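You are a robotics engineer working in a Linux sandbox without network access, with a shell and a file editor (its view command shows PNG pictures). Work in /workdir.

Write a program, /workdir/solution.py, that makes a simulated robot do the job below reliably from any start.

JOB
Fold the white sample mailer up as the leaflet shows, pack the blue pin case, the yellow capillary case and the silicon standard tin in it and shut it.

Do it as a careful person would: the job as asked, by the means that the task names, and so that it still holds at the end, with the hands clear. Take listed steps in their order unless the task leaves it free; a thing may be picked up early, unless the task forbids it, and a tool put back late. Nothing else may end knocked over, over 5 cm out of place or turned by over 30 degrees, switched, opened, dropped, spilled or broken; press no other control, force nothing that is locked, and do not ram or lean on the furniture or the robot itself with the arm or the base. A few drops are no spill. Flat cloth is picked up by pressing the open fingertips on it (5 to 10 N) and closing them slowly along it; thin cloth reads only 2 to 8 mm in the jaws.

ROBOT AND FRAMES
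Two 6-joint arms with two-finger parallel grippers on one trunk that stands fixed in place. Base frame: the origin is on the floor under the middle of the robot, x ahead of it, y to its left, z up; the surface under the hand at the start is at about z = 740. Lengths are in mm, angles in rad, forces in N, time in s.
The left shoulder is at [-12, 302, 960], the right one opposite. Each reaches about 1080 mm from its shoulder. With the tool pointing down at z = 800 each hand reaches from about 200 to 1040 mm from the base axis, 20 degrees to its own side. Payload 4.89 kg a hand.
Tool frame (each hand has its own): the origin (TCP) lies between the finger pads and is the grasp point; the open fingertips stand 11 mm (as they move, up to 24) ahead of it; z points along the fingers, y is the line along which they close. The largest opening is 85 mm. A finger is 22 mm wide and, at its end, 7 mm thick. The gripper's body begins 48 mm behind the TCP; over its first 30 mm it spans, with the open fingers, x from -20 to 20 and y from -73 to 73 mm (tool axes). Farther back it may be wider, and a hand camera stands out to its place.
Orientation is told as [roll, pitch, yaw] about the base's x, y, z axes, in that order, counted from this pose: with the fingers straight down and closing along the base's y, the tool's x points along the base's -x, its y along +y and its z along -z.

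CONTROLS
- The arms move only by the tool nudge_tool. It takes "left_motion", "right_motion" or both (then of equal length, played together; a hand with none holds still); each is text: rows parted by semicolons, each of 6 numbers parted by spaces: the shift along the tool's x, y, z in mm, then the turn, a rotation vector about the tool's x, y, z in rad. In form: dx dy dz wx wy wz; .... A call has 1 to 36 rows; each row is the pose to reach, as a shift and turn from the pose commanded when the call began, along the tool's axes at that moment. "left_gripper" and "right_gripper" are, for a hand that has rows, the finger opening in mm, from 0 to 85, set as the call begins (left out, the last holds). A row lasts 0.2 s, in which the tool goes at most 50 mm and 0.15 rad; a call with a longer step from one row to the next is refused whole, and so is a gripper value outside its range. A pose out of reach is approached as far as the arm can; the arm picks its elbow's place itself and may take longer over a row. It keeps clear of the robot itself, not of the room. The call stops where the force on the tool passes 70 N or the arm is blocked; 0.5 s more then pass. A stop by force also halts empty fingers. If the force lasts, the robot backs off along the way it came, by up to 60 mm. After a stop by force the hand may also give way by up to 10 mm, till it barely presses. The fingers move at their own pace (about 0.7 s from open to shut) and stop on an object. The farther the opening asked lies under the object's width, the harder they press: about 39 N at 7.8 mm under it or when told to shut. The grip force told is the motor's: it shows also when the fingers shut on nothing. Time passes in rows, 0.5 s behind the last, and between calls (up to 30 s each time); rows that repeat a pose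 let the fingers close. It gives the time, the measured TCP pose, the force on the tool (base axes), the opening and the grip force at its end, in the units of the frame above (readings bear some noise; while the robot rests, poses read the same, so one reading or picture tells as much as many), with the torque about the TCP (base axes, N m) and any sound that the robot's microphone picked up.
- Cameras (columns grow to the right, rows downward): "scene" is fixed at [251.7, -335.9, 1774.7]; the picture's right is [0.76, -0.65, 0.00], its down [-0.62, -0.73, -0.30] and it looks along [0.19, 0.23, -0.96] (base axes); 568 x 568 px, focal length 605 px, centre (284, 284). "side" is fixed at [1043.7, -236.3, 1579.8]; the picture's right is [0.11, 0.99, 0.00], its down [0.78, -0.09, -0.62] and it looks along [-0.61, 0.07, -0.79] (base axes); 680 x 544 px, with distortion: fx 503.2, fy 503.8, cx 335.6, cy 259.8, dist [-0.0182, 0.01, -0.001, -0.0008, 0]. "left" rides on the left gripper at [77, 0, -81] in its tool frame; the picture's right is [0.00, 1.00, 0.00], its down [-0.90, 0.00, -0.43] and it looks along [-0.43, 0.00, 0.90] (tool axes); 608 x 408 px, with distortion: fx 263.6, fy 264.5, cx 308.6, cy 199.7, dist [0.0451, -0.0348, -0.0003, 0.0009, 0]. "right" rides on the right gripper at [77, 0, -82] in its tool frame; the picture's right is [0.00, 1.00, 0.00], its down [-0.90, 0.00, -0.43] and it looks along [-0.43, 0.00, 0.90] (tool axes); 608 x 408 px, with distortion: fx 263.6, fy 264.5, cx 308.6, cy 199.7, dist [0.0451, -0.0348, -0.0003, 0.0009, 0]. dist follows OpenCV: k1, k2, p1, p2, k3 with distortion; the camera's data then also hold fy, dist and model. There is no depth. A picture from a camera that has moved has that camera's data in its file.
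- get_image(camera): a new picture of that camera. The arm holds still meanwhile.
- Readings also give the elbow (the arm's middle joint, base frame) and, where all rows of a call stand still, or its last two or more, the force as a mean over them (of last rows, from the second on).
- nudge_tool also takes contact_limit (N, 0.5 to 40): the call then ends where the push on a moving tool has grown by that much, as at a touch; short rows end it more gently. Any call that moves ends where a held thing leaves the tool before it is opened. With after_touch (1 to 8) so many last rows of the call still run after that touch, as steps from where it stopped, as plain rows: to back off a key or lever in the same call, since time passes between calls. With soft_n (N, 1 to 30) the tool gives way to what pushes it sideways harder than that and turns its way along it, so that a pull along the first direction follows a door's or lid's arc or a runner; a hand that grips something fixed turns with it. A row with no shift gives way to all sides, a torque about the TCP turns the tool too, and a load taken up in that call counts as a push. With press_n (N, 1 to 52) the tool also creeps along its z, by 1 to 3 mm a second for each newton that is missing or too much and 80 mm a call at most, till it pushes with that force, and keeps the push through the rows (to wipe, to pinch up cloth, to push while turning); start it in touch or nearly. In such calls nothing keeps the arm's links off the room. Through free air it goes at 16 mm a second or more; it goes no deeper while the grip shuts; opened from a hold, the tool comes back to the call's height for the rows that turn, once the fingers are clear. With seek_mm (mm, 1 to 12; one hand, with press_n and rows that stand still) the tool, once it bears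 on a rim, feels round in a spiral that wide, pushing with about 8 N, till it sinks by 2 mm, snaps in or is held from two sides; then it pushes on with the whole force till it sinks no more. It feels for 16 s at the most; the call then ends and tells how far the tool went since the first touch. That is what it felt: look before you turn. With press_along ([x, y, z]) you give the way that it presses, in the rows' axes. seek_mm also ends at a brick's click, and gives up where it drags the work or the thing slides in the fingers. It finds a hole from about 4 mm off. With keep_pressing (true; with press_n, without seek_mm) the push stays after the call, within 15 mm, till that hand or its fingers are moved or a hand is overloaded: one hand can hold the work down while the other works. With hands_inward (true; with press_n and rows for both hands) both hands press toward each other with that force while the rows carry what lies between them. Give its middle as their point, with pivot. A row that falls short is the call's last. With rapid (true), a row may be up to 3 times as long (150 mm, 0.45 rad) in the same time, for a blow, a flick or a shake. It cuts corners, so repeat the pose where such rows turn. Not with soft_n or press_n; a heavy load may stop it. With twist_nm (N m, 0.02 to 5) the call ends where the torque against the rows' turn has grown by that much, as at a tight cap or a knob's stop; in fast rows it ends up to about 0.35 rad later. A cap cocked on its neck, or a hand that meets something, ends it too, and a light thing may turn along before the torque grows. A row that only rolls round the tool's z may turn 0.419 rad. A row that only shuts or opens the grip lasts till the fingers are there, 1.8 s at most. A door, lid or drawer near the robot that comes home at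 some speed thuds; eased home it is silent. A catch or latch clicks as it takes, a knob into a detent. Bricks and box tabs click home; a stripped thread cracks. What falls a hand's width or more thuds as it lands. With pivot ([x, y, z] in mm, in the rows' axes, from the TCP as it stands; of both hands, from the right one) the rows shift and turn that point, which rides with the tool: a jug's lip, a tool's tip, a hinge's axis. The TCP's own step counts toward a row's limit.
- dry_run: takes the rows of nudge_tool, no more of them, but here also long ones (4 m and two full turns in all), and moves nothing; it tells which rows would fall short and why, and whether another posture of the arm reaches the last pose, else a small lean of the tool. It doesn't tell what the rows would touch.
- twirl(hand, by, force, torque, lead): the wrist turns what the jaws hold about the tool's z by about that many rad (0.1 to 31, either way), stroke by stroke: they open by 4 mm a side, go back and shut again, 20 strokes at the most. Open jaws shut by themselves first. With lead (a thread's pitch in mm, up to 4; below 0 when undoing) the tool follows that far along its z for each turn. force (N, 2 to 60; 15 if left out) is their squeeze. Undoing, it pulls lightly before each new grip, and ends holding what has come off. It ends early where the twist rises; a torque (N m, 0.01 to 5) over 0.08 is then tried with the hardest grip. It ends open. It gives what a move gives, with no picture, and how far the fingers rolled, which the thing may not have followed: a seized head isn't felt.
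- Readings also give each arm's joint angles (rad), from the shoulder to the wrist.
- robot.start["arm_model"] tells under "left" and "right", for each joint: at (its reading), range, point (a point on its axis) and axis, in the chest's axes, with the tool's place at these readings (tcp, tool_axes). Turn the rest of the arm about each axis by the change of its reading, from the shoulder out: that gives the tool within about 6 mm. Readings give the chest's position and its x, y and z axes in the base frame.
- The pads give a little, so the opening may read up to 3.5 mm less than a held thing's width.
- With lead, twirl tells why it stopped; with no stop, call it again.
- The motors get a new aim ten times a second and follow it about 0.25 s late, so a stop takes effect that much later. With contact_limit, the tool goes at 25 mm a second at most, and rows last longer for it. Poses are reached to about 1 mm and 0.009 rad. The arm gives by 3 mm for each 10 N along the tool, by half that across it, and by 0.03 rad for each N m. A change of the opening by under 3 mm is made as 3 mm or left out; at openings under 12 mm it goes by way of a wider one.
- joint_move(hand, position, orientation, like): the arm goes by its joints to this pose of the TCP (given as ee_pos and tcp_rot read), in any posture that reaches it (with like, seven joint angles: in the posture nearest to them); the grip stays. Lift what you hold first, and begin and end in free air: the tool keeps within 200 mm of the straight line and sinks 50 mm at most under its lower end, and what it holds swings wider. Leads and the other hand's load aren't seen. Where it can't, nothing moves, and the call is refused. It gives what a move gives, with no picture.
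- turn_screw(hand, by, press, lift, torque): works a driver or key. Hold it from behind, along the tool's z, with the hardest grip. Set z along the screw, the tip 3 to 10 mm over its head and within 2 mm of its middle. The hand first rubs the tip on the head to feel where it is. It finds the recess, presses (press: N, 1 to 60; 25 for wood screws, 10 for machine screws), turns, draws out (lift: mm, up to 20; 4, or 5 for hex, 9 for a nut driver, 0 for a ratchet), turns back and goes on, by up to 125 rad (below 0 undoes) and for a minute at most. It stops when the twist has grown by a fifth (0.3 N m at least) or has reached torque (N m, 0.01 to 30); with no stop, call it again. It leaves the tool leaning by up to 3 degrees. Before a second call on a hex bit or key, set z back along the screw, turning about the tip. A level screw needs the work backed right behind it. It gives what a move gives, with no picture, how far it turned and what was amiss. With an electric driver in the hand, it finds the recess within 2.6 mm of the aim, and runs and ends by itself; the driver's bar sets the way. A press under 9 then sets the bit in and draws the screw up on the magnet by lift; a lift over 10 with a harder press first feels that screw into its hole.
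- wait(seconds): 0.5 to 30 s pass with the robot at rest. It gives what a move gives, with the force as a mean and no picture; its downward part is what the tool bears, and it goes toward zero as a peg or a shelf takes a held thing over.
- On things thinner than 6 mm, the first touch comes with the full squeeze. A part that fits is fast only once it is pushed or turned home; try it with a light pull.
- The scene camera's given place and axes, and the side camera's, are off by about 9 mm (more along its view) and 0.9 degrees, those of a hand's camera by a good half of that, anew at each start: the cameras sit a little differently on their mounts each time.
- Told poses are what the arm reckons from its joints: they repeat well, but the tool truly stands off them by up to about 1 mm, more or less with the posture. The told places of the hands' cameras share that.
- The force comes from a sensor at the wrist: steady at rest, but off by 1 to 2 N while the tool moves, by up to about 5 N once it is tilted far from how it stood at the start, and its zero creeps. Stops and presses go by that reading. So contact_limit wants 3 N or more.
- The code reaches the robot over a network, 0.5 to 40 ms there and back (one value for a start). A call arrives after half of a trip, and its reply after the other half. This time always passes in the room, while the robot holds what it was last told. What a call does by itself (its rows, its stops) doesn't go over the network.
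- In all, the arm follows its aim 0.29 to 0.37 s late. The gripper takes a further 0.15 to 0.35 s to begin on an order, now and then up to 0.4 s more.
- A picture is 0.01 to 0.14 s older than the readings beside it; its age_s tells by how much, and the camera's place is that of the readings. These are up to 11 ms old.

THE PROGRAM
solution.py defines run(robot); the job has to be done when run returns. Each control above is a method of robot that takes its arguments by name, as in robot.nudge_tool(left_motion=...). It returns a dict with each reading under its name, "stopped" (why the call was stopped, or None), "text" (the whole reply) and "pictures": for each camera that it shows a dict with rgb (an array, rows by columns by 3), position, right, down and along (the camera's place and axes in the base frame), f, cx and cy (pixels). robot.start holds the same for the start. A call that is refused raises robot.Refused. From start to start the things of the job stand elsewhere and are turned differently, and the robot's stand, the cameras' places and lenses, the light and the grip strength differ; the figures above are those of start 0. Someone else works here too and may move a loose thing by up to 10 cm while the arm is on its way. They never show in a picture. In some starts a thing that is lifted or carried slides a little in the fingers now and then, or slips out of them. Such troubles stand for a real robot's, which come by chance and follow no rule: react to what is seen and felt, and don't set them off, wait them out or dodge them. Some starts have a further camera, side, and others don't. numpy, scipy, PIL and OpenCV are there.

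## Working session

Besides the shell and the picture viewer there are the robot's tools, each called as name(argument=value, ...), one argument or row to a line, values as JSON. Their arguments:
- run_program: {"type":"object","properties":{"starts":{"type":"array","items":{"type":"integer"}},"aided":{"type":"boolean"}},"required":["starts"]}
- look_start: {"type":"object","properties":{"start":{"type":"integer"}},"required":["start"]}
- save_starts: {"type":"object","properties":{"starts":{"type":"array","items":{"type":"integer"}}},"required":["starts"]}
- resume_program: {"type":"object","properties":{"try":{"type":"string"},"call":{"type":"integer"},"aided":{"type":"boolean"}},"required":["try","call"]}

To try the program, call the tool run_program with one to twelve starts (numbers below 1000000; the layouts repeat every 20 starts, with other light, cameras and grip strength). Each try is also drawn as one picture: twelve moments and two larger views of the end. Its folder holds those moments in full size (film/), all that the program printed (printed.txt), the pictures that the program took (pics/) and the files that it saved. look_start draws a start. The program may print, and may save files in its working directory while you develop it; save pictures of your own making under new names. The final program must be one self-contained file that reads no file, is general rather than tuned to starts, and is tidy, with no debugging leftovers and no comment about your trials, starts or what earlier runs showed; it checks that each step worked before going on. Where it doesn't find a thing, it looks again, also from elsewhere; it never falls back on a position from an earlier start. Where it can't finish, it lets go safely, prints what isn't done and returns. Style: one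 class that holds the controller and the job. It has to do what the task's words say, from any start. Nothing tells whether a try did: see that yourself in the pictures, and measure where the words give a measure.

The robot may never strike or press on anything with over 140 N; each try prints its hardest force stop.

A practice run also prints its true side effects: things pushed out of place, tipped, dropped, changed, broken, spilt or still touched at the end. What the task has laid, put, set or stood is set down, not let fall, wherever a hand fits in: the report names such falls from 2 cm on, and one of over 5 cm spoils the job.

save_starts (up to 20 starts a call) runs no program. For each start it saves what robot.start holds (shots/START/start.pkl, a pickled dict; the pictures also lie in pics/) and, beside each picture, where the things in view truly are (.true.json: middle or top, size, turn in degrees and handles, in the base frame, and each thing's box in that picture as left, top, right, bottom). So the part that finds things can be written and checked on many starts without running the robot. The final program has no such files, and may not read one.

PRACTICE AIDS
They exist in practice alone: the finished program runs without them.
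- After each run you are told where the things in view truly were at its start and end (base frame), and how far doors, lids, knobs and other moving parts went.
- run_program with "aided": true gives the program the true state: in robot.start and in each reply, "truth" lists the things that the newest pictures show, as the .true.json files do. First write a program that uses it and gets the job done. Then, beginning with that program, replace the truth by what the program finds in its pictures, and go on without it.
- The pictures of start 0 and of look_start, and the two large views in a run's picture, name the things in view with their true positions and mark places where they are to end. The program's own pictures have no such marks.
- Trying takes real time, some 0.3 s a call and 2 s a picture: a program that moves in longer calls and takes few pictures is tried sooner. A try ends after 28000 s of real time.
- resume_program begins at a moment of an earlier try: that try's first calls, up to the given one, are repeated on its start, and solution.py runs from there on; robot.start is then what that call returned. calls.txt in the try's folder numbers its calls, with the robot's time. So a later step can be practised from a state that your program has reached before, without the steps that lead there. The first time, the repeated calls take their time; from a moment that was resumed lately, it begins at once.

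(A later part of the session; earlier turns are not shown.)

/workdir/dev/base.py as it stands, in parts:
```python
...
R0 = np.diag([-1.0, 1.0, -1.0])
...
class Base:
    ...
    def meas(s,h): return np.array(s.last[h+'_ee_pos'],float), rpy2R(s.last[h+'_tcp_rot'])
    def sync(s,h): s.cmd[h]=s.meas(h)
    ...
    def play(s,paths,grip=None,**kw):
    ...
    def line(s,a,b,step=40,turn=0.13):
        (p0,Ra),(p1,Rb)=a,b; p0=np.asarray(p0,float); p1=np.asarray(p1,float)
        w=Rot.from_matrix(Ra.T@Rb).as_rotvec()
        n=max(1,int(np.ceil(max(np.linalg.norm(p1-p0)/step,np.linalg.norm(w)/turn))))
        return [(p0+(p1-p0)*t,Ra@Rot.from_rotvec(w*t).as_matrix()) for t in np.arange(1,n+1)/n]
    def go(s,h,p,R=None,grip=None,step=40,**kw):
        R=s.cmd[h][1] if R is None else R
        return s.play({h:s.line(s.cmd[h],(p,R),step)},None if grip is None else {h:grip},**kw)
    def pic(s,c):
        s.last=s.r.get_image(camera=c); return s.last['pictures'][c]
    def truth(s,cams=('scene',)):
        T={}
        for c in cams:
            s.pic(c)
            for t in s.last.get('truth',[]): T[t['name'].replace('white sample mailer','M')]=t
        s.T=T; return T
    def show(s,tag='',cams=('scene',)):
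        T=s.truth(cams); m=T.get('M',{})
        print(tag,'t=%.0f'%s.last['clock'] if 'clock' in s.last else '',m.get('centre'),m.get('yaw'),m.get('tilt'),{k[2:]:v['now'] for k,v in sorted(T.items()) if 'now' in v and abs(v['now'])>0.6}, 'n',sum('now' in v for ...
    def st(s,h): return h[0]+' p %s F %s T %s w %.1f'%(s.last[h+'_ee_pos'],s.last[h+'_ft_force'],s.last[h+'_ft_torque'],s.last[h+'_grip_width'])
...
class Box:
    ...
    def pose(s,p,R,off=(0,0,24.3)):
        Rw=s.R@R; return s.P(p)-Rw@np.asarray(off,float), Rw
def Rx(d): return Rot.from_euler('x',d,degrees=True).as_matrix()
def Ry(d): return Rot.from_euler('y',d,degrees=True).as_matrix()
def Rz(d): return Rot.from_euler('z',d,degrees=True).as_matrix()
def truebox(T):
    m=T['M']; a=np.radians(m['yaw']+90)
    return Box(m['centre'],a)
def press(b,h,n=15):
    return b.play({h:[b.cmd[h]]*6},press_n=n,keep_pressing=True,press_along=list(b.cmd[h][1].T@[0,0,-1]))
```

```bash
cd /workdir; cat > dev/t3.py <<'EOF'
def run(robot):
    b=Base(robot); B=truebox(b.truth())
    RL=Ry(30)@R0; oL=(0,0,11.2)
    RR=Rx(10)@Rz(90)@R0
    b.play({'left':b.line(b.cmd['left'],B.pose([0,-10,100],RL,oL)),'right':b.line(b.cmd['right'],B.pose([-140,-25,100],RR))},{'left':85,'right':0})
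    b.play({'left':b.line(b.cmd['left'],B.pose([0,-10,14],RL,oL)),'right':b.line(b.cmd['right'],B.pose([-140,-25,12],RR))})
    b.go('right',*B.pose([-132,-25,-5],RR),step=1.5,contact_limit=4); print(b.st('right'))
    p,R=b.meas('right'); z=p[2]+0.3
    b.go('left',*B.pose([0,-10,-5],RL,oL),step=1.5,contact_limit=4); print(b.st('left'))
    press(b,'left',35); print(b.st('left'))
    b.go('right',[p[0],p[1],z]); print(b.st('right'),b.st('left'))
    b.play({'right':[b.cmd['right']]*10},press_n=10,press_along=list(b.cmd['right'][1].T@[1,0,0])); print(b.st('right'),b.st('left'))
    for a0 in range(0,90,10):
        a=np.radians(a0+5); p,R=b.meas('right'); b.sync('right')
        t=np.array([np.sin(a),0,np.cos(a)])*68*np.radians(10)
        off=np.array([0,0,24.3])+R.T@[7,0,0]
        dR=Ry(-5 if a0>=20 else 0)
        path=[]
        for k in np.arange(1,6)/5:
            Rr=Ry(-5*k if a0>=20 else 0)@R; path.append((p+R@off+t*k-Rr@off,Rr))
        b.play({'right':path},press_n=10,press_along=list(R.T@[np.cos(a),0,-np.sin(a)])); print(a0+10,b.st('right'),b.st('left')); b.show(cams=('left',))
        if b.T['M front wall']['now']<a0-10: break
    p,R=b.meas('right'); b.go('right',p+[0,0,15]); b.go('right',p+[-60,0,15]); b.show('released',cams=('left',))
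    b.last=robot.wait(seconds=20); b.show('20s',cams=('left','scene','side'))
EOF
cat dev/base.py dev/t3.py > solution.py
```

```text
(no output)
```

run_program(
  starts=[12],
  aided=true,
)

```text
start 12: the program crashed; ended at 15 s after 10 calls; force stops 0; side effects: mailer is still touched; mailer front is still touched; picture: runs/009_start12/film.png
truly, at the start (base frame, mm): white sample mailer middle [466.0, 17.0, 741.0], turned -90.0 degrees; blue pin case middle [616.0, -293.0, 756.0], turned -92.0 degrees; white sample mailer inside top [470.0, 17.0, 743.0], turned -90.0 degrees; yellow capillary case middle [536.0, -290.0, 756.0], turned -92.0 degrees; silicon standard tin middle [590.0, 328.0, 756.0], turned 141.0 degrees; dispatch board middle [571.0, -291.0, 744.0], turned -92.0 degrees; lint-free cloth middle [716.0, -548.0, 851.0], its own corners [[811.0, -612.0, 851.0], [781.0, -458.0, 852.0], [626.0, -486.0, 853.0], [657.0, -640.0, 851.0]], 100% lying open; white sample mailer left lid wing middle [634.0, 120.0, 741.0], turned to 0.0 degrees (shut 90.0, open 0.0); white sample mailer left back ear middle [549.0, 125.0, 741.0], turned to 0.0 degrees (shut 90.0, open 0.0); standards board middle [597.0, 336.0, 744.0], turned 141.0 degrees; white sample mailer right inner wall middle [468.0, -179.0, 741.0], turned to -0.0 degrees (shut 90.0, open 0.0); white sample mailer left inner wall middle [464.0, 213.0, 741.0], turned to -0.0 degrees (shut 90.0, open 0.0); white sample mailer left wall top middle [465.0, 177.0, 741.0], turned to -0.0 degrees (shut 90.0, open 0.0); white sample mailer left outer wall middle [465.0, 139.0, 741.0], turned to -0.0 degrees (shut 90.0, open 0.0); white sample mailer right wall top middle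 [468.0, -143.0, 741.0], turned to -0.0 degrees (shut 90.0, open 0.0); white sample mailer lid middle [636.0, 18.0, 741.0], turned to -0.0 degrees (shut 90.0, open 0.0)
truly, at the end (base frame, mm): white sample mailer middle [470.0, 17.0, 741.0], turned -89.0 degrees; blue pin case middle [616.0, -293.0, 756.0], turned -92.0 degrees; white sample mailer inside top [474.0, 17.0, 743.0], turned -89.0 degrees; yellow capillary case middle [536.0, -290.0, 756.0], turned -92.0 degrees; silicon standard tin middle [590.0, 328.0, 756.0], turned 141.0 degrees; white sample mailer front wall middle [385.0, 15.0, 747.0], turned to 9.0 degrees (shut 90.0, open 0.0); white sample mailer back wall middle [555.0, 18.0, 741.0], turned to 0.0 degrees (shut 90.0, open 0.0); white sample mailer right front ear middle [388.0, -92.0, 747.0], turned to 0.0 degrees (shut 90.0, open 0.0); white sample mailer right outer wall middle [471.0, -106.0, 742.0], turned to 0.0 degrees (shut 90.0, open 0.0); white sample mailer right back ear middle [555.0, -90.0, 742.0], turned to 0.0 degrees (shut 90.0, open 0.0); white sample mailer left outer wall middle [468.0, 139.0, 742.0], turned to 0.0 degrees (shut 90.0, open 0.0); white sample mailer left back ear middle [552.0, 126.0, 742.0], turned to 0.0 degrees (shut 90.0, open 0.0); white sample mailer left front ear middle [384.0, 123.0, 747.0], turned to 0.0 degrees (shut 90.0, open 0.0); white sample mailer right wall top middle [472.0, -143.0, 742.0], turned to -0.0 degrees (shut 90.0, open 0.0); white sample mailer lid middle [639.0, 19.0, 741.0], turned to -0.0 degrees (shut 90.0, open 0.0); white sample mailer left wall top middle [467.0, 177.0, 742.0], turned to 0.0 degrees (shut 90.0, open 0.0)
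truly, parts that move: white sample mailer left lid wing turns from 90 (shut) to 0 (open) degrees: 0 at the start, 0 to 0 on the way, 0 at the end; white sample mailer left back ear turns from 90 (shut) to 0 (open) degrees: 0 at the start, 0 to 0 on the way, 0 at the end; white sample mailer right inner wall turns from 90 (shut) to 0 (open) degrees: -0 at the start, -0 to -0 on the way, -0 at the end; white sample mailer left inner wall turns from 90 (shut) to 0 (open) degrees: -0 at the start, -0 to -0 on the way, -0 at the end; white sample mailer left wall top turns from 90 (shut) to 0 (open) degrees: -0 at the start, -0 to -0 on the way, 0 at the end; white sample mailer left outer wall turns from 90 (shut) to 0 (open) degrees: -0 at the start, -0 to -0 on the way, 0 at the end; white sample mailer right wall top turns from 90 (shut) to 0 (open) degrees: -0 at the start, -0 to -0 on the way, -0 at the end; white sample mailer lid turns from 90 (shut) to 0 (open) degrees: -0 at the start, -0 to -0 on the way, -0 at the end
r p [331.1, -11.9, 765.9] F [0.8, 0.5, -0.1] T [-0.06, 0.1, 0.02] w 0.0
l p [472.0, 7.0, 758.1] F [-0.3, -1.0, 2.8] T [0.11, -0.19, -0.03] w 85.1
l p [471.8, 6.9, 757.6] F [-9.4, 3.3, 34.5] T [0.16, -0.32, -0.05] w 85.6
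r p [330.6, -11.8, 766.1] F [0.8, 0.8, 0.1] T [-0.11, 0.1, 0.01] w 0.0 l p [471.8, 6.9, 757.6] F [-9.0, 3.1, 33.8] T [0.2, -0.23, -0.08] w 85.6
r p [344.6, -12.4, 766.3] F [-8.5, -1.1, 0.9] T [-0.05, 0.32, -0.05] w 0.0 l p [473.8, 6.1, 757.3] F [-4.0, 0.8, 33.4] T [0.3, -0.28, -0.03] w 86.0
10 r p [346.8, -12.7, 777.1] F [-7.3, -0.4, -1.0] T [-0.03, 0.24, -0.08] w 0.0 l p [474.6, 6.0, 757.3] F [-1.7, 0.5, 33.1] T [0.31, -0.39, -0.01] w 86.0
  [470.0, 17.0, 741.0] -89.0 0 {'front wall': 9.0} n 11
Traceback (most recent call last):
  File "solution.py", line 84, in run
    a=np.radians(a0+5); p,R=b.meas('right'); b.sync('right')
                            ~~~~~~^^^^^^^^^
  File "solution.py", line 14, in meas
    def meas(s,h): return np.array(s.last[h+'_ee_pos'],float), rpy2R(s.last[h+'_tcp_rot'])
                                   ~~~~~~^^^^^^^^^^^^^
KeyError: 'right_ee_pos'
```

```bash
cd /workdir; python3 - <<'EOF'
s=open('dev/base.py').read()
s=s.replace("s.last=s.r.get_image(camera=c); return","s.last={**s.last,**s.r.get_image(camera=c)}; return")
open('dev/base.py','w').write(s)
EOF
cat dev/base.py dev/t3.py > solution.py
```

```text
(no output)
```

run_program(
  starts=[12],
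  aided=true,
)

```text
start 12: the program ran to its end; ended at 51 s after 33 calls; force stops 0; side effects: mailer is still touched; picture: runs/010_start12/film.png
truly, at the start (base frame, mm): white sample mailer middle [466.0, 17.0, 741.0], turned -90.0 degrees; blue pin case middle [616.0, -293.0, 756.0], turned -92.0 degrees; white sample mailer inside top [470.0, 17.0, 743.0], turned -90.0 degrees; yellow capillary case middle [536.0, -290.0, 756.0], turned -92.0 degrees; silicon standard tin middle [590.0, 328.0, 756.0], turned 141.0 degrees; dispatch board middle [571.0, -291.0, 744.0], turned -92.0 degrees; lint-free cloth middle [716.0, -548.0, 851.0], its own corners [[811.0, -612.0, 851.0], [781.0, -458.0, 852.0], [626.0, -486.0, 853.0], [657.0, -640.0, 851.0]], 100% lying open; white sample mailer left lid wing middle [634.0, 120.0, 741.0], turned to 0.0 degrees (shut 90.0, open 0.0); white sample mailer left back ear middle [549.0, 125.0, 741.0], turned to 0.0 degrees (shut 90.0, open 0.0); standards board middle [597.0, 336.0, 744.0], turned 141.0 degrees; white sample mailer right inner wall middle [468.0, -179.0, 741.0], turned to -0.0 degrees (shut 90.0, open 0.0); white sample mailer left inner wall middle [464.0, 213.0, 741.0], turned to -0.0 degrees (shut 90.0, open 0.0); white sample mailer left wall top middle [465.0, 177.0, 741.0], turned to -0.0 degrees (shut 90.0, open 0.0); white sample mailer left outer wall middle [465.0, 139.0, 741.0], turned to -0.0 degrees (shut 90.0, open 0.0); white sample mailer right wall top middle [468.0, -143.0, 741.0], turned to -0.0 degrees (shut 90.0, open 0.0); white sample mailer lid middle [636.0, 18.0, 741.0], turned to -0.0 degrees (shut 90.0, open 0.0)
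truly, at the end (base frame, mm): white sample mailer middle [470.0, 17.0, 741.0], turned -89.0 degrees; blue pin case middle [616.0, -293.0, 756.0], turned -92.0 degrees; white sample mailer inside top [474.0, 17.0, 743.0], turned -89.0 degrees; yellow capillary case middle [536.0, -290.0, 756.0], turned -92.0 degrees; silicon standard tin middle [590.0, 328.0, 756.0], turned 141.0 degrees; white sample mailer front wall middle [396.0, 15.0, 766.0], turned to 47.5 degrees (shut 90.0, open 0.0); white sample mailer back wall middle [555.0, 18.0, 741.0], turned to 0.0 degrees (shut 90.0, open 0.0); white sample mailer right outer wall middle [472.0, -106.0, 742.0], turned to 0.0 degrees (shut 90.0, open 0.0); white sample mailer right front ear middle [398.0, -92.0, 765.0], turned to 0.0 degrees (shut 90.0, open 0.0); white sample mailer right back ear middle [556.0, -89.0, 742.0], turned to 0.0 degrees (shut 90.0, open 0.0); white sample mailer left outer wall middle [467.0, 139.0, 742.0], turned to 0.0 degrees (shut 90.0, open 0.0); white sample mailer left front ear middle [394.0, 123.0, 765.0], turned to 0.0 degrees (shut 90.0, open 0.0); white sample mailer left back ear middle [552.0, 126.0, 742.0], turned to 0.0 degrees (shut 90.0, open 0.0); white sample mailer right wall top middle [473.0, -143.0, 742.0], turned to -0.0 degrees (shut 90.0, open 0.0); white sample mailer lid middle [639.0, 20.0, 741.0], turned to -0.0 degrees (shut 90.0, open 0.0); white sample mailer left wall top middle [467.0, 176.0, 742.0], turned to 0.0 degrees (shut 90.0, open 0.0)
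truly, parts that move: white sample mailer left lid wing turns from 90 (shut) to 0 (open) degrees: 0 at the start, 0 to 0 on the way, 0 at the end; white sample mailer left back ear turns from 90 (shut) to 0 (open) degrees: 0 at the start, 0 to 0 on the way, 0 at the end; white sample mailer right inner wall turns from 90 (shut) to 0 (open) degrees: -0 at the start, -0 to -0 on the way, -0 at the end; white sample mailer left inner wall turns from 90 (shut) to 0 (open) degrees: -0 at the start, -0 to -0 on the way, -0 at the end; white sample mailer left wall top turns from 90 (shut) to 0 (open) degrees: -0 at the start, -0 to -0 on the way, 0 at the end; white sample mailer left outer wall turns from 90 (shut) to 0 (open) degrees: -0 at the start, -0 to -0 on the way, 0 at the end; white sample mailer right wall top turns from 90 (shut) to 0 (open) degrees: -0 at the start, -0 to -0 on the way, -0 at the end; white sample mailer lid turns from 90 (shut) to 0 (open) degrees: -0 at the start, -0 to -0 on the way, -0 at the end
[-0.05, 0.11, 0.03] w 0.0
l p [471.7, 7.0, 758.3] F [-0.5, -1.6, 2.9] T [0.17, -0.24, -0.08] w 85.1
l p [471.5, 6.7, 757.6] F [-8.6, 2.8, 34.3] T [0.24, -0.22, -0.1] w 85.6
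r p [330.5, -11.9, 766.1] F [0.8, 0.7, 0.1] T [-0.08, 0.09, 0.02] w 0.0 l p [471.5, 6.7, 757.6] F [-9.1, 3.0, 34.4] T [0.21, -0.29, -0.07] w 85.6
r p [345.1, -12.3, 766.2] F [-7.1, -0.5, 0.9] T [-0.12, 0.26, -0.05] w 0.0 l p [473.7, 5.7, 757.2] F [-2.9, 0.1, 32.9] T [0.35, -0.34, -0.04] w 86.0
10 r p [346.6, -12.2, 777.2] F [-8.5, 0.2, -0.8] T [-0.06, 0.21, -0.08] w 0.0 l p [474.0, 5.8, 757.2] F [-2.0, 0.2, 32.0] T [0.33, -0.32, 0.02] w 86.0
 t=16 [469.0, 17.0, 741.0] -89.0 0 {'front wall': 9.4} n 11
20 r p [350.0, -12.3, 788.2] F [-9.2, -0.8, -0.7] T [-0.06, 0.27, -0.06] w 0.0 l p [474.2, 5.7, 757.1] F [-1.5, 1.1, 33.8] T [0.37, -0.33, 0.01] w 86.0
 t=17 [469.0, 17.0, 741.0] -89.0 0 {'front wall': 18.9} n 11
30 r p [353.7, -12.4, 798.7] F [-11.0, -2.1, 2.4] T [-0.14, 0.22, -0.1] w 0.0 l p [474.6, 5.7, 757.1] F [-0.4, 0.4, 33.5] T [0.43, -0.31, 0.02] w 86.0
 t=19 [470.0, 17.0, 741.0] -89.0 0 {'front wall': 29.3} n 11
40 r p [359.5, -12.4, 808.6] F [-8.2, -1.2, 2.9] T [-0.16, 0.26, -0.08] w 0.0 l p [474.7, 5.6, 757.1] F [-0.3, 0.6, 33.8] T [0.4, -0.32, 0.02] w 86.0
 t=20 [470.0, 17.0, 741.0] -89.0 0 {'front wall': 40.4} n 11
50 r p [366.5, -11.9, 816.9] F [-7.3, -0.7, 5.1] T [-0.33, 0.22, -0.09] w 0.0 l p [474.7, 5.6, 757.1] F [-0.5, 0.5, 33.8] T [0.43, -0.37, 0.04] w 86.0
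 t=22 [470.0, 17.0, 741.0] -89.0 0 {'front wall': 51.2} n 11
60 r p [375.2, -11.5, 822.6] F [-5.6, 0.2, 6.1] T [-0.28, 0.15, -0.09] w 0.0 l p [474.7, 5.6, 757.1] F [-0.8, 0.3, 33.2] T [0.41, -0.36, 0.02] w 86.0
 t=24 [470.0, 17.0, 741.0] -89.0 0 {'front wall': 62.4} n 11
70 r p [384.6, -11.3, 826.5] F [-4.5, 1.5, 7.3] T [-0.28, 0.08, -0.06] w 0.0 l p [474.7, 5.6, 757.1] F [-0.4, 0.0, 33.5] T [0.45, -0.37, 0.02] w 86.0
 t=25 [470.0, 17.0, 741.0] -89.0 0 {'front wall': 72.9} n 11
80 r p [395.0, -11.5, 824.2] F [-1.5, 0.5, 1.4] T [-0.21, 0.14, -0.06] w 0.0 l p [474.7, 5.6, 757.1] F [-0.6, 0.2, 33.5] T [0.4, -0.35, 0.05] w 86.0
 t=27 [470.0, 17.0, 741.0] -89.0 0 {'front wall': 84.7} n 11
90 r p [406.3, -11.6, 818.9] F [-0.8, 2.2, 4.5] T [-0.32, 0.08, -0.1] w 0.0 l p [474.7, 5.6, 757.1] F [-1.0, 0.4, 33.8] T [0.4, -0.4, 0.04] w 86.0
 t=28 [470.0, 17.0, 741.0] -89.0 0 {'front wall': 96.9} n 11
released t=30 [470.0, 17.0, 741.0] -89.0 0 {'front wall': 47.5} n 11
20s t=51 [470.0, 17.0, 741.0] -89.0 0 {'front wall': 47.5} n 11
```

```bash
cd /workdir; tail -8 runs/010_start12/calls.txt; cat > dev/t4.py <<'EOF'
def run(robot):
    b=Base(robot); B=truebox(b.truth(('left',)))
    RL=Ry(35)@R0; oL=(0,0,11.2)
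    p,R=b.meas('left'); b.go('left',p+[0,0,10])
    b.go('left',*B.pose([35,-10,14],RL,oL))
    b.go('left',*B.pose([35,-10,-5],RL,oL),step=1.5,contact_limit=4)
    press(b,'left',30)
    RR=Ry(-30)@Rz(90)@R0
    off=np.array([0,0,24.3])+RR.T@(Ry(-30)@[7,0,0])
    def pose(a,r=52):
        a=np.radians(a); return B.pose([-51.5-r*np.cos(a)-1.3*np.sin(a),-20,1.2+r*np.sin(a)-1.3*np.cos(a)],RR,off)
    b.go('right',*B.pose([-135,-20,60],RR,off)); b.go('right',*B.pose([-135,-20,25],RR,off)); b.go('right',*pose(30))
    for top,hold in [(97,0),(97,20),(110,0),(125,0),(125,0),(140,0),(140,20),(155,0),(170,0)]:
        b.play({'right':[pose(a) for a in np.linspace(30,top,14)]+[pose(top)]*3}); print(top,hold,b.st('right')); 
        if hold: b.last=robot.wait(seconds=hold); print(b.st('right'))
        b.show(cams=('left',))
        b.play({'right':[pose(a) for a in np.linspace(top,30,14)]+[pose(30)]*3}); print(b.st('right')); b.show('  back',cams=('left',))
EOF
cat dev/base.py dev/t4.py > solution.py
```

```text
26 28.3 s get_image
27 29.1 s nudge_tool
28 30.1 s nudge_tool
29 30.1 s get_image
30 50.6 s wait
31 50.6 s get_image
32 50.7 s get_image
33 50.7 s get_image
```

resume_program(
  try="010_start12",
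  call=28,
  aided=true,
)

```text
start 12: the program ran to its end; ended at 150 s after 46 calls; force stops 0; side effects: mailer is still touched; picture: runs/011_start12/film.png
truly, at the start (base frame, mm): white sample mailer middle [466.0, 17.0, 741.0], turned -90.0 degrees; blue pin case middle [616.0, -293.0, 756.0], turned -92.0 degrees; white sample mailer inside top [470.0, 17.0, 743.0], turned -90.0 degrees; yellow capillary case middle [536.0, -290.0, 756.0], turned -92.0 degrees; silicon standard tin middle [590.0, 328.0, 756.0], turned 141.0 degrees; dispatch board middle [571.0, -291.0, 744.0], turned -92.0 degrees; lint-free cloth middle [716.0, -548.0, 851.0], its own corners [[811.0, -612.0, 851.0], [781.0, -458.0, 852.0], [626.0, -486.0, 853.0], [657.0, -640.0, 851.0]], 100% lying open; white sample mailer left lid wing middle [634.0, 120.0, 741.0], turned to 0.0 degrees (shut 90.0, open 0.0); white sample mailer left back ear middle [549.0, 125.0, 741.0], turned to 0.0 degrees (shut 90.0, open 0.0); standards board middle [597.0, 336.0, 744.0], turned 141.0 degrees; white sample mailer right inner wall middle [468.0, -179.0, 741.0], turned to -0.0 degrees (shut 90.0, open 0.0); white sample mailer left inner wall middle [464.0, 213.0, 741.0], turned to -0.0 degrees (shut 90.0, open 0.0); white sample mailer left wall top middle [465.0, 177.0, 741.0], turned to -0.0 degrees (shut 90.0, open 0.0); white sample mailer left outer wall middle [465.0, 139.0, 741.0], turned to -0.0 degrees (shut 90.0, open 0.0); white sample mailer right wall top middle [468.0, -143.0, 741.0], turned to -0.0 degrees (shut 90.0, open 0.0); white sample mailer lid middle [636.0, 18.0, 741.0], turned to -0.0 degrees (shut 90.0, open 0.0)
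truly, at the end (base frame, mm): white sample mailer middle [498.0, 17.0, 741.0], turned -88.0 degrees; blue pin case middle [616.0, -293.0, 756.0], turned -92.0 degrees; white sample mailer inside top [502.0, 17.0, 743.0], turned -88.0 degrees; yellow capillary case middle [536.0, -290.0, 756.0], turned -92.0 degrees; silicon standard tin middle [590.0, 328.0, 756.0], turned 141.0 degrees; white sample mailer front wall middle [438.0, 15.0, 774.0], turned to 75.1 degrees (shut 90.0, open 0.0); white sample mailer back wall middle [584.0, 20.0, 742.0], turned to 0.0 degrees (shut 90.0, open 0.0); white sample mailer right outer wall middle [503.0, -105.0, 742.0], turned to 0.0 degrees (shut 90.0, open 0.0); white sample mailer right back ear middle [586.0, -88.0, 742.0], turned to 0.1 degrees (shut 90.0, open 0.0); white sample mailer right front ear middle [442.0, -93.0, 773.0], turned to -0.8 degrees (shut 90.0, open 0.0); white sample mailer left outer wall middle [494.0, 139.0, 742.0], turned to 0.0 degrees (shut 90.0, open 0.0); white sample mailer left back ear middle [578.0, 128.0, 742.0], turned to 0.2 degrees (shut 90.0, open 0.0); white sample mailer left front ear middle [434.0, 122.0, 773.0], turned to -0.8 degrees (shut 90.0, open 0.0); white sample mailer right wall top middle [504.0, -143.0, 742.0], turned to 0.0 degrees (shut 90.0, open 0.0); white sample mailer lid middle [667.0, 23.0, 742.0], turned to -0.0 degrees (shut 90.0, open 0.0); white sample mailer left wall top middle [492.0, 177.0, 742.0], turned to 0.0 degrees (shut 90.0, open 0.0)
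truly, parts that move: white sample mailer left lid wing turns from 90 (shut) to 0 (open) degrees: 0 at the start, 0 to 0 on the way, 0 at the end; white sample mailer left back ear turns from 90 (shut) to 0 (open) degrees: 0 at the start, 0 to 0.2 on the way, 0.2 at the end; white sample mailer right inner wall turns from 90 (shut) to 0 (open) degrees: -0 at the start, -0 to -0 on the way, -0 at the end; white sample mailer left inner wall turns from 90 (shut) to 0 (open) degrees: -0 at the start, -0 to -0 on the way, -0 at the end; white sample mailer left wall top turns from 90 (shut) to 0 (open) degrees: -0 at the start, -0 to -0 on the way, 0 at the end; white sample mailer left outer wall turns from 90 (shut) to 0 (open) degrees: -0 at the start, -0 to 0.1 on the way, 0 at the end; white sample mailer right wall top turns from 90 (shut) to 0 (open) degrees: -0 at the start, -0 to -0 on the way, 0 at the end; white sample mailer lid turns from 90 (shut) to 0 (open) degrees: -0 at the start, -0 to -0 on the way, -0 at the end

97 20 r p [403.6, -3.6, 816.5] F [-7.1, -2.1, 15.3] T [-0.33, 0.0, -0.09] w 0.0
r p [403.7, -3.5, 816.3] F [-6.8, -1.6, 14.8] T [-0.32, -0.03, -0.12] w 0.0
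 t=70 [497.0, 17.0, 741.0] -88.0 0 {'front wall': 66.5} n 11
r p [354.6, -4.9, 783.3] F [0.2, 2.1, 0.4] T [-0.25, 0.03, -0.09] w 0.0
  back t=74 [497.0, 17.0, 741.0] -88.0 0 {'front wall': 47.5} n 11
110 0 r p [415.6, -3.7, 819.9] F [-8.2, -3.1, 30.2] T [-0.36, -0.26, -0.12] w 0.0
 t=78 [497.0, 17.0, 741.0] -88.0 0 {'front wall': 77.9} n 11
r p [354.6, -5.0, 783.5] F [1.0, 1.9, 0.5] T [-0.21, 0.14, -0.09] w 0.0
  back t=82 [497.0, 17.0, 741.0] -88.0 0 {'front wall': 47.5} n 11
125 0 r p [428.5, -3.5, 802.1] F [-1.5, 2.1, 1.5] T [-0.19, 0.14, -0.02] w 0.0
 t=86 [497.0, 17.0, 741.0] -88.0 0 {'front wall': 91.7} n 11
r p [354.8, -5.1, 783.6] F [1.4, 1.7, 0.4] T [-0.21, 0.15, -0.08] w 0.0
  back t=90 [497.0, 17.0, 741.0] -88.0 0 {'front wall': 48.8} n 11
125 0 r p [429.0, -3.2, 802.5] F [-1.2, 3.0, 2.1] T [-0.24, 0.24, -0.05] w 0.0
 t=94 [498.0, 17.0, 741.0] -88.0 0 {'front wall': 92.1} n 11
r p [354.8, -5.0, 783.7] F [0.9, 2.0, 0.8] T [-0.25, 0.11, -0.09] w 0.0
  back t=98 [498.0, 17.0, 741.0] -88.0 0 {'front wall': 49.8} n 11
140 0 r p [439.0, -3.4, 793.6] F [-2.6, 1.4, 2.8] T [-0.24, 0.08, -0.06] w 0.0
 t=102 [498.0, 17.0, 741.0] -88.0 0 {'front wall': 105.9} n 11
r p [354.6, -5.1, 783.6] F [1.4, 1.5, 0.8] T [-0.18, 0.18, -0.04] w 0.0
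  back t=106 [498.0, 17.0, 741.0] -88.0 0 {'front wall': 55.1} n 11
140 20 r p [439.3, -3.2, 793.5] F [-2.1, 2.5, 4.1] T [-0.24, 0.13, -0.08] w 0.0
r p [439.2, -3.4, 793.1] F [-1.6, 2.5, 3.1] T [-0.22, 0.12, -0.08] w 0.0
 t=130 [498.0, 17.0, 741.0] -88.0 0 {'front wall': 105.9} n 11
r p [354.9, -4.6, 783.2] F [1.0, 1.9, 0.4] T [-0.2, 0.11, -0.07] w 0.0
  back t=134 [498.0, 17.0, 741.0] -88.0 0 {'front wall': 62.1} n 11
155 0 r p [447.2, -2.2, 783.8] F [-1.7, 0.9, 5.6] T [-0.14, 0.03, -0.03] w 0.0
 t=138 [498.0, 17.0, 741.0] -88.0 0 {'front wall': 125.6} n 11
r p [354.7, -5.0, 783.6] F [0.7, 1.7, 0.9] T [-0.2, 0.13, -0.06] w 0.0
  back t=142 [498.0, 17.0, 741.0] -88.0 0 {'front wall': 67.6} n 11
170 0 r p [450.7, -2.4, 776.9] F [-4.1, -0.6, 20.2] T [-0.13, -0.04, -0.03] w 0.0
 t=146 [498.0, 17.0, 741.0] -88.0 0 {'front wall': 140.5, 'left front ear': -10.9, 'right front ear': -10.9} n 11
r p [354.9, -5.0, 784.0] F [1.1, 1.5, 1.2] T [-0.18, 0.19, -0.05] w 0.0
  back t=150 [498.0, 17.0, 741.0] -88.0 0 {'front wall': 75.1, 'left front ear': -0.8, 'right front ear': -0.8} n 11
```

```bash
cd /workdir; tail -2 runs/011_start12/calls.txt; cat > dev/t4.py <<'EOF'
def run(robot):
    b=Base(robot); B=truebox(b.truth(('left',)))
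    RL=Ry(35)@R0; oL=(0,0,11.2)
    p,R=b.meas('left'); b.go('left',p+[0,0,10])
    b.go('left',*B.pose([42,-10,14],RL,oL))
    b.go('left',*B.pose([42,-10,-5],RL,oL),step=1.5,contact_limit=4)
    press(b,'left',30)
    B=truebox(b.truth(('left',)))
    RR=Ry(-30)@Rz(90)@R0
    off=np.array([0,0,24.3])+RR.T@(Ry(-30)@[7,0,0])
    def pose(a,r=52):
        a=np.radians(a); return B.pose([-51.5-r*np.cos(a)-1.3*np.sin(a),-20,1.2+r*np.sin(a)-1.3*np.cos(a)],RR,off)
    b.go('right',*pose(45))
    for top,hold in [(140,0),(140,10),(140,20),(140,30),(140,60),(140,120),(155,0),(155,60),(168,0),(168,60)]:
        b.play({'right':[pose(a) for a in np.linspace(55,top,8)]+[pose(top)]*2}); print(top,hold,b.st('right')); 
        while hold>0: b.last=robot.wait(seconds=min(hold,30)); hold-=30
        b.show(cams=('left',))
        b.play({'right':[pose(a) for a in np.linspace(top,55,8)]+[pose(55)]*3}); b.show('  back',cams=('left',))
    for k in range(2): b.last=robot.wait(seconds=30); b.show('  later',cams=('left',))
EOF
cat dev/base.py dev/t4.py > solution.py
```

```text
73 150.3 s nudge_tool
74 150.3 s get_image
```

resume_program(
  try="011_start12",
  call=74,
  aided=true,
)

```text
start 12: the program ran to its end; ended at 638 s after 64 calls; force stops 0; side effects: mailer is still touched; picture: runs/012_start12/film.png
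truly, at the start (base frame, mm): white sample mailer middle [466.0, 17.0, 741.0], turned -90.0 degrees; blue pin case middle [616.0, -293.0, 756.0], turned -92.0 degrees; white sample mailer inside top [470.0, 17.0, 743.0], turned -90.0 degrees; yellow capillary case middle [536.0, -290.0, 756.0], turned -92.0 degrees; silicon standard tin middle [590.0, 328.0, 756.0], turned 141.0 degrees; dispatch board middle [571.0, -291.0, 744.0], turned -92.0 degrees; lint-free cloth middle [716.0, -548.0, 851.0], its own corners [[811.0, -612.0, 851.0], [781.0, -458.0, 852.0], [626.0, -486.0, 853.0], [657.0, -640.0, 851.0]], 100% lying open; white sample mailer left lid wing middle [634.0, 120.0, 741.0], turned to 0.0 degrees (shut 90.0, open 0.0); white sample mailer left back ear middle [549.0, 125.0, 741.0], turned to 0.0 degrees (shut 90.0, open 0.0); standards board middle [597.0, 336.0, 744.0], turned 141.0 degrees; white sample mailer right inner wall middle [468.0, -179.0, 741.0], turned to -0.0 degrees (shut 90.0, open 0.0); white sample mailer left inner wall middle [464.0, 213.0, 741.0], turned to -0.0 degrees (shut 90.0, open 0.0); white sample mailer left wall top middle [465.0, 177.0, 741.0], turned to -0.0 degrees (shut 90.0, open 0.0); white sample mailer left outer wall middle [465.0, 139.0, 741.0], turned to -0.0 degrees (shut 90.0, open 0.0); white sample mailer right wall top middle [468.0, -143.0, 741.0], turned to -0.0 degrees (shut 90.0, open 0.0); white sample mailer lid middle [636.0, 18.0, 741.0], turned to -0.0 degrees (shut 90.0, open 0.0)
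truly, at the end (base frame, mm): white sample mailer middle [525.0, 17.0, 741.0], turned -87.0 degrees; blue pin case middle [616.0, -293.0, 756.0], turned -92.0 degrees; white sample mailer inside top [529.0, 17.0, 743.0], turned -87.0 degrees; yellow capillary case middle [536.0, -290.0, 756.0], turned -92.0 degrees; silicon standard tin middle [590.0, 328.0, 756.0], turned 141.0 degrees; white sample mailer front wall middle [478.0, 15.0, 775.0], turned to 96.4 degrees (shut 90.0, open 0.0); white sample mailer back wall middle [611.0, 22.0, 741.0], turned to 0.0 degrees (shut 90.0, open 0.0); white sample mailer right front ear middle [467.0, -87.0, 776.0], turned to -44.0 degrees (shut 90.0, open 0.0); white sample mailer right back ear middle [615.0, -86.0, 742.0], turned to 0.2 degrees (shut 90.0, open 0.0); white sample mailer right outer wall middle [532.0, -105.0, 742.0], turned to 0.0 degrees (shut 90.0, open 0.0); white sample mailer left front ear middle [457.0, 115.0, 776.0], turned to -44.0 degrees (shut 90.0, open 0.0); white sample mailer left back ear middle [604.0, 129.0, 742.0], turned to 0.2 degrees (shut 90.0, open 0.0); white sample mailer left outer wall middle [519.0, 140.0, 741.0], turned to 0.0 degrees (shut 90.0, open 0.0); white sample mailer lid middle [695.0, 26.0, 741.0], turned to -0.0 degrees (shut 90.0, open 0.0); white sample mailer right wall top middle [534.0, -142.0, 742.0], turned to -0.0 degrees (shut 90.0, open 0.0); white sample mailer left wall top middle [517.0, 177.0, 742.0], turned to 0.0 degrees (shut 90.0, open 0.0)
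truly, parts that move: white sample mailer left lid wing turns from 90 (shut) to 0 (open) degrees: 0 at the start, 0 to 0 on the way, 0 at the end; white sample mailer left back ear turns from 90 (shut) to 0 (open) degrees: 0 at the start, 0 to 0.2 on the way, 0.2 at the end; white sample mailer right inner wall turns from 90 (shut) to 0 (open) degrees: -0 at the start, -0 to -0 on the way, -0 at the end; white sample mailer left inner wall turns from 90 (shut) to 0 (open) degrees: -0 at the start, -0 to -0 on the way, -0 at the end; white sample mailer left wall top turns from 90 (shut) to 0 (open) degrees: -0 at the start, -0 to -0 on the way, 0 at the end; white sample mailer left outer wall turns from 90 (shut) to 0 (open) degrees: -0 at the start, -0 to 0.1 on the way, 0 at the end; white sample mailer right wall top turns from 90 (shut) to 0 (open) degrees: -0 at the start, -0 to -0 on the way, -0 at the end; white sample mailer lid turns from 90 (shut) to 0 (open) degrees: -0 at the start, -0 to -0 on the way, -0 at the end
0 {'front wall': 80.3, 'left front ear': -1.0, 'right front ear': -1.0} n 11
140 30 r p [491.7, -3.6, 794.2] F [-2.3, 1.9, 5.5] T [-0.2, 0.17, -0.02] w 0.0
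 t=236 [523.0, 17.0, 741.0] -87.0 0 {'front wall': 137.1, 'left front ear': -4.7, 'right front ear': -4.7} n 11
  back t=239 [523.0, 17.0, 741.0] -87.0 0 {'front wall': 80.3, 'left front ear': -1.1, 'right front ear': -1.1} n 11
140 60 r p [491.9, -3.2, 794.3] F [-1.7, 2.2, 5.2] T [-0.24, 0.17, -0.06] w 0.0
 t=303 [524.0, 17.0, 741.0] -87.0 0 {'front wall': 136.4, 'left front ear': -3.6, 'right front ear': -3.6} n 11
  back t=305 [524.0, 17.0, 741.0] -87.0 0 {'front wall': 80.3, 'left front ear': -1.1, 'right front ear': -1.1} n 11
140 120 r p [491.5, -3.4, 794.3] F [-1.3, 0.6, 5.4] T [-0.22, 0.17, -0.05] w 0.0
 t=430 [524.0, 17.0, 741.0] -87.0 0 {'front wall': 136.2, 'left front ear': -3.3, 'right front ear': -3.3} n 11
  back t=433 [524.0, 17.0, 741.0] -87.0 0 {'front wall': 80.3, 'left front ear': -1.2, 'right front ear': -1.2} n 11
155 0 r p [497.5, -3.0, 787.6] F [-8.7, 0.3, 14.3] T [-0.14, 0.09, -0.03] w 0.0
 t=435 [524.0, 17.0, 741.0] -87.0 0 {'front wall': 146.6, 'left front ear': -25.4, 'right front ear': -25.4} n 11
  back t=438 [524.0, 17.0, 741.0] -87.0 0 {'front wall': 83.0, 'left front ear': -9.6, 'right front ear': -9.6} n 11
155 60 r p [497.8, -3.1, 786.7] F [-7.5, -1.2, 13.3] T [-0.24, 0.19, -0.07] w 0.0
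 t=502 [525.0, 17.0, 741.0] -87.0 0 {'front wall': 149.7, 'left front ear': -39.1, 'right front ear': -39.1} n 11
  back t=505 [525.0, 17.0, 741.0] -87.0 0 {'front wall': 89.4, 'left front ear': -20.1, 'right front ear': -20.1} n 11
168 0 r p [501.7, -2.4, 778.2] F [-8.3, -1.9, 18.7] T [-0.23, 0.18, -0.03] w 0.0
 t=507 [525.0, 17.0, 741.0] -87.0 0 {'front wall': 160.2, 'left front ear': -73.3, 'right front ear': -73.3} n 11
  back t=510 [525.0, 17.0, 741.0] -87.0 0 {'front wall': 91.7, 'left front ear': -34.8, 'right front ear': -34.8} n 11
168 60 r p [501.9, -3.0, 778.0] F [-10.1, -3.4, 19.1] T [-0.29, 0.16, -0.05] w 0.0
 t=574 [526.0, 17.0, 741.0] -87.0 0 {'front wall': 160.7, 'left front ear': -76.7, 'right front ear': -76.7} n 11
  back t=576 [526.0, 17.0, 741.0] -87.0 0 {'front wall': 96.4, 'left front ear': -44.0, 'right front ear': -44.0} n 11
  later t=607 [526.0, 17.0, 741.0] -87.0 0 {'front wall': 96.4, 'left front ear': -44.0, 'right front ear': -44.0} n 11
  later t=638 [525.0, 17.0, 741.0] -87.0 0 {'front wall': 96.4, 'left front ear': -44.0, 'right front ear': -44.0} n 11
```

```bash
cd /workdir; head -12 runs/012_start12/printed.txt; head -5 runs/011_start12/printed.txt; pip list 2>/dev/null | head -30; which gcc g++ cc; ls -la --time-style=full-iso runs | tail -12
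```

```text
140 0 r p [491.4, -3.8, 794.4] F [-3.6, 0.4, 4.8] T [-0.15, 0.09, 0.0] w 0.0
 t=158 [522.0, 18.0, 741.0] -87.0 0 {'front wall': 137.3, 'left front ear': -4.7, 'right front ear': -4.7} n 11
  back t=161 [522.0, 18.0, 741.0] -87.0 0 {'front wall': 76.8, 'left front ear': -1.0, 'right front ear': -1.0} n 11
140 10 r p [491.3, -3.2, 794.5] F [-3.4, 1.1, 5.2] T [-0.21, 0.11, -0.06] w 0.0
 t=174 [522.0, 17.0, 741.0] -87.0 0 {'front wall': 137.3, 'left front ear': -5.0, 'right front ear': -5.0} n 11
  back t=177 [522.0, 17.0, 741.0] -87.0 0 {'front wall': 80.2, 'left front ear': -1.0, 'right front ear': -1.0} n 11
140 20 r p [491.3, -3.6, 794.2] F [-4.2, 1.5, 3.8] T [-0.18, 0.12, -0.04] w 0.0
 t=200 [523.0, 17.0, 741.0] -87.0 0 {'front wall': 137.3, 'left front ear': -5.0, 'right front ear': -5.0} n 11
  back t=203 [523.0, 17.0, 741.0] -87.0 0 {'front wall': 80.3, 'left front ear': -1.0, 'right front ear': -1.0} n 11
140 30 r p [491.7, -3.6, 794.2] F [-2.3, 1.9, 5.5] T [-0.2, 0.17, -0.02] w 0.0
 t=236 [523.0, 17.0, 741.0] -87.0 0 {'front wall': 137.1, 'left front ear': -4.7, 'right front ear': -4.7} n 11
  back t=239 [523.0, 17.0, 741.0] -87.0 0 {'front wall': 80.3, 'left front ear': -1.1, 'right front ear': -1.1} n 11
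97 0 r p [404.0, -3.6, 816.7] F [-7.8, -1.7, 15.0] T [-0.38, -0.09, -0.1] w 0.0
 t=41 [496.0, 17.0, 741.0] -88.0 0 {'front wall': 67.3} n 11
r p [354.6, -4.9, 783.1] F [0.7, 1.5, 0.5] T [-0.17, 0.09, -0.04] w 0.0
  back t=45 [497.0, 17.0, 741.0] -88.0 0 {'front wall': 47.5} n 11
97 20 r p [403.6, -3.6, 816.5] F [-7.1, -2.1, 15.3] T [-0.33, 0.0, -0.09] w 0.0
drwxr-xr-x  7 agent agent 4096 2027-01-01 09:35:06.694878831 +0000 ..
drwxr-xr-x  4 agent agent 4096 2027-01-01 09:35:40.158880243 +0000 002_start9
drwxr-xr-x  4 agent agent 4096 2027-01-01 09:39:07.654888995 +0000 003_start12
drwxr-xr-x  4 agent agent 4096 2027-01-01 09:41:46.586895698 +0000 004_start12
drwxr-xr-x  4 agent agent 4096 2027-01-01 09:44:01.790901401 +0000 005_start12
drwxr-xr-x  4 agent agent 4096 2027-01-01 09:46:08.214906733 +0000 006_start12
drwxr-xr-x  4 agent agent 4096 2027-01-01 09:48:54.910913764 +0000 007_start12
drwxr-xr-x  4 agent agent 4096 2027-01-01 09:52:05.094921786 +0000 008_start12
drwxr-xr-x  4 agent agent 4096 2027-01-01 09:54:48.446928676 +0000 009_start12
drwxr-xr-x  4 agent agent 4096 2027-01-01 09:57:38.202935836 +0000 010_start12
drwxr-xr-x  4 agent agent 4096 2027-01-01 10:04:13.870952524 +0000 011_start12
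drwxr-xr-x  4 agent agent 4096 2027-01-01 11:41:28.339198612 +0000 012_start12which: no gcc in (/usr/local/sbin:/usr/local/bin:/usr/sbin:/usr/bin:/sbin:/bin)
which: no g++ in (/usr/local/sbin:/usr/local/bin:/usr/sbin:/usr/bin:/sbin:/bin)
which: no cc in (/usr/local/sbin:/usr/local/bin:/usr/sbin:/usr/bin:/sbin:/bin)
```

View /workdir/runs/012_start12/film.png

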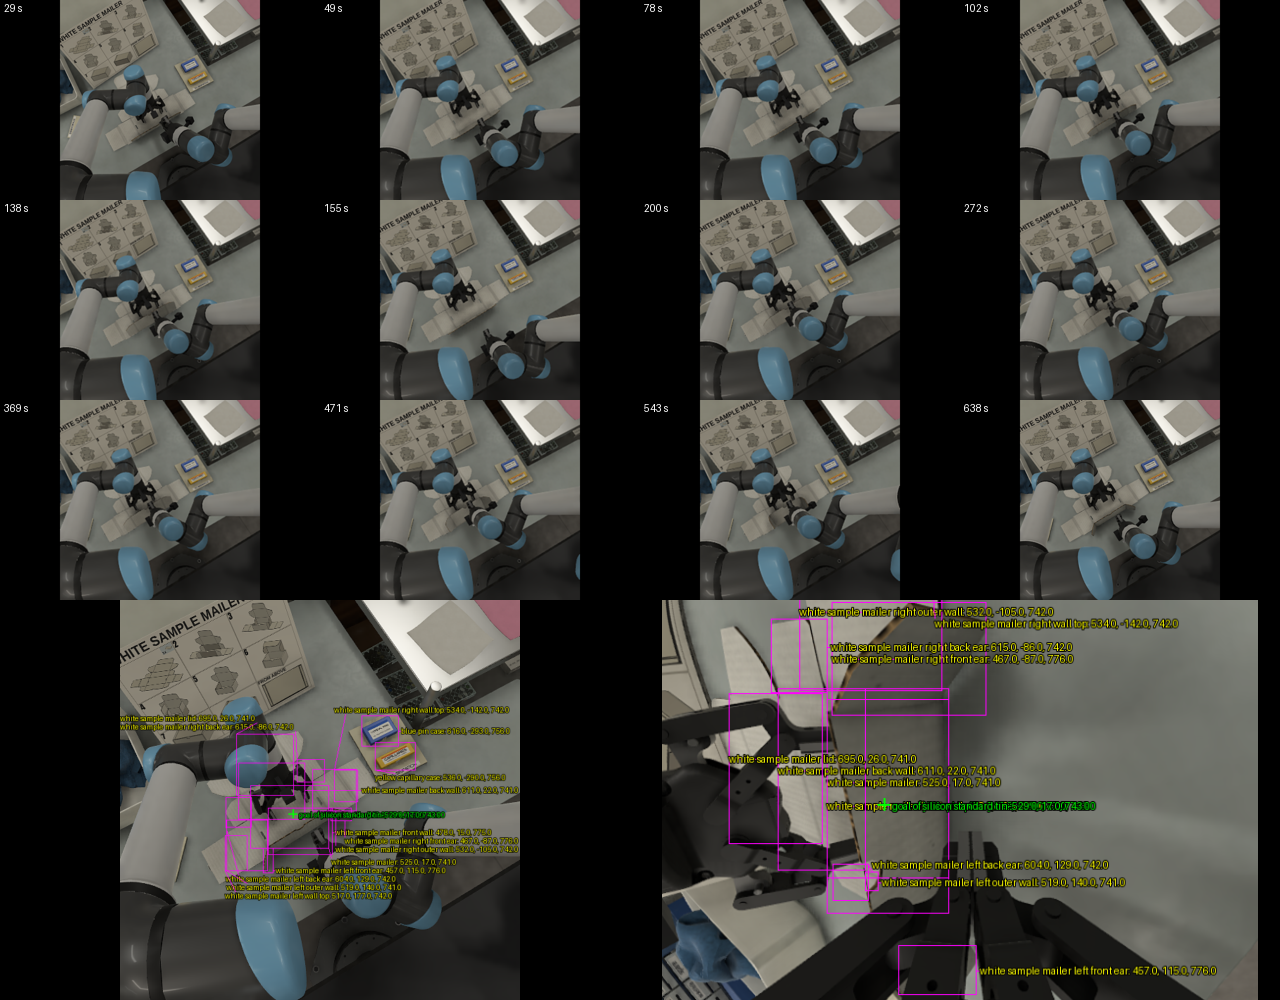

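```bash
cd /workdir; cat > dev/t5.py <<'EOF'
def run(robot):
    b=Base(robot); B=truebox(b.truth())
    RL=Ry(30)@R0; oL=(0,0,11.2)
    RR=Rx(10)@Rz(90)@R0
    b.play({'left':b.line(b.cmd['left'],B.pose([28,-10,150],RL,oL)),'right':b.line(b.cmd['right'],B.pose([-135,-25,150],RR))},{'left':85,'right':0})
    b.play({'left':b.line(b.cmd['left'],B.pose([28,-10,12],RL,oL)),'right':b.line(b.cmd['right'],B.pose([-135,-25,8],RR))})
    b.go('right',*B.pose([-132,-25,-5],RR),step=2,contact_limit=4)
    p,R=b.meas('right'); b.go('right',p+[0,0,0.3])
    press(b,'left',35); print(b.st('left'))
    b.play({'right':[b.cmd['right']]*6},press_n=10,press_along=list(R.T@B.R@[1,0,0])); print(b.st('right'),b.st('left'))
    for a0 in (0,13,26):
        a=np.radians(a0+6.5); p,R=b.meas('right'); b.sync('right')
        t=B.R@np.array([np.sin(a),0,np.cos(a)])*68*np.radians(13)
        b.play({'right':[(p+t*k,R) for k in np.arange(1,6)/5]},press_n=10,press_along=list(R.T@B.R@[np.cos(a),0,-np.sin(a)])); print(a0+13,b.st('right'))
    b.show(cams=('left',))
    p,R=b.meas('right'); b.go('right',p+B.R@[-35,0,10]); b.sync('right'); b.show('released',cams=('left',))
    B=truebox(b.T)
    RR=Ry(-35)@Rz(90)@R0
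    off=np.array([0,0,24.3])+RR.T@(Ry(-35)@[7,0,0])
    def pose(a,r=55):
        a=np.radians(a); return B.pose([-51.5-r*np.cos(a)-1.3*np.sin(a),-20,1.2+r*np.sin(a)-1.3*np.cos(a)],RR,off)
    b.go('right',*B.pose([-130,-20,12],RR,off))
    path=[B.pose([-120,-20,13],RR,off)]+[pose(a,np.interp(a,[20,60],[64,55])) for a in np.linspace(20,135,12)]
    b.play({'right':path+[path[-1]]*2}); print(b.st('right'))
    b.last.update(robot.wait(seconds=8)); print(b.st('right')); b.show(cams=('left',))
    b.play({'right':[pose(a) for a in np.linspace(135,50,6)]}); print(b.st('right')); b.show('  back',cams=('left',))
EOF
cat dev/base.py dev/t5.py > solution.py
```

```text
(no output)
```

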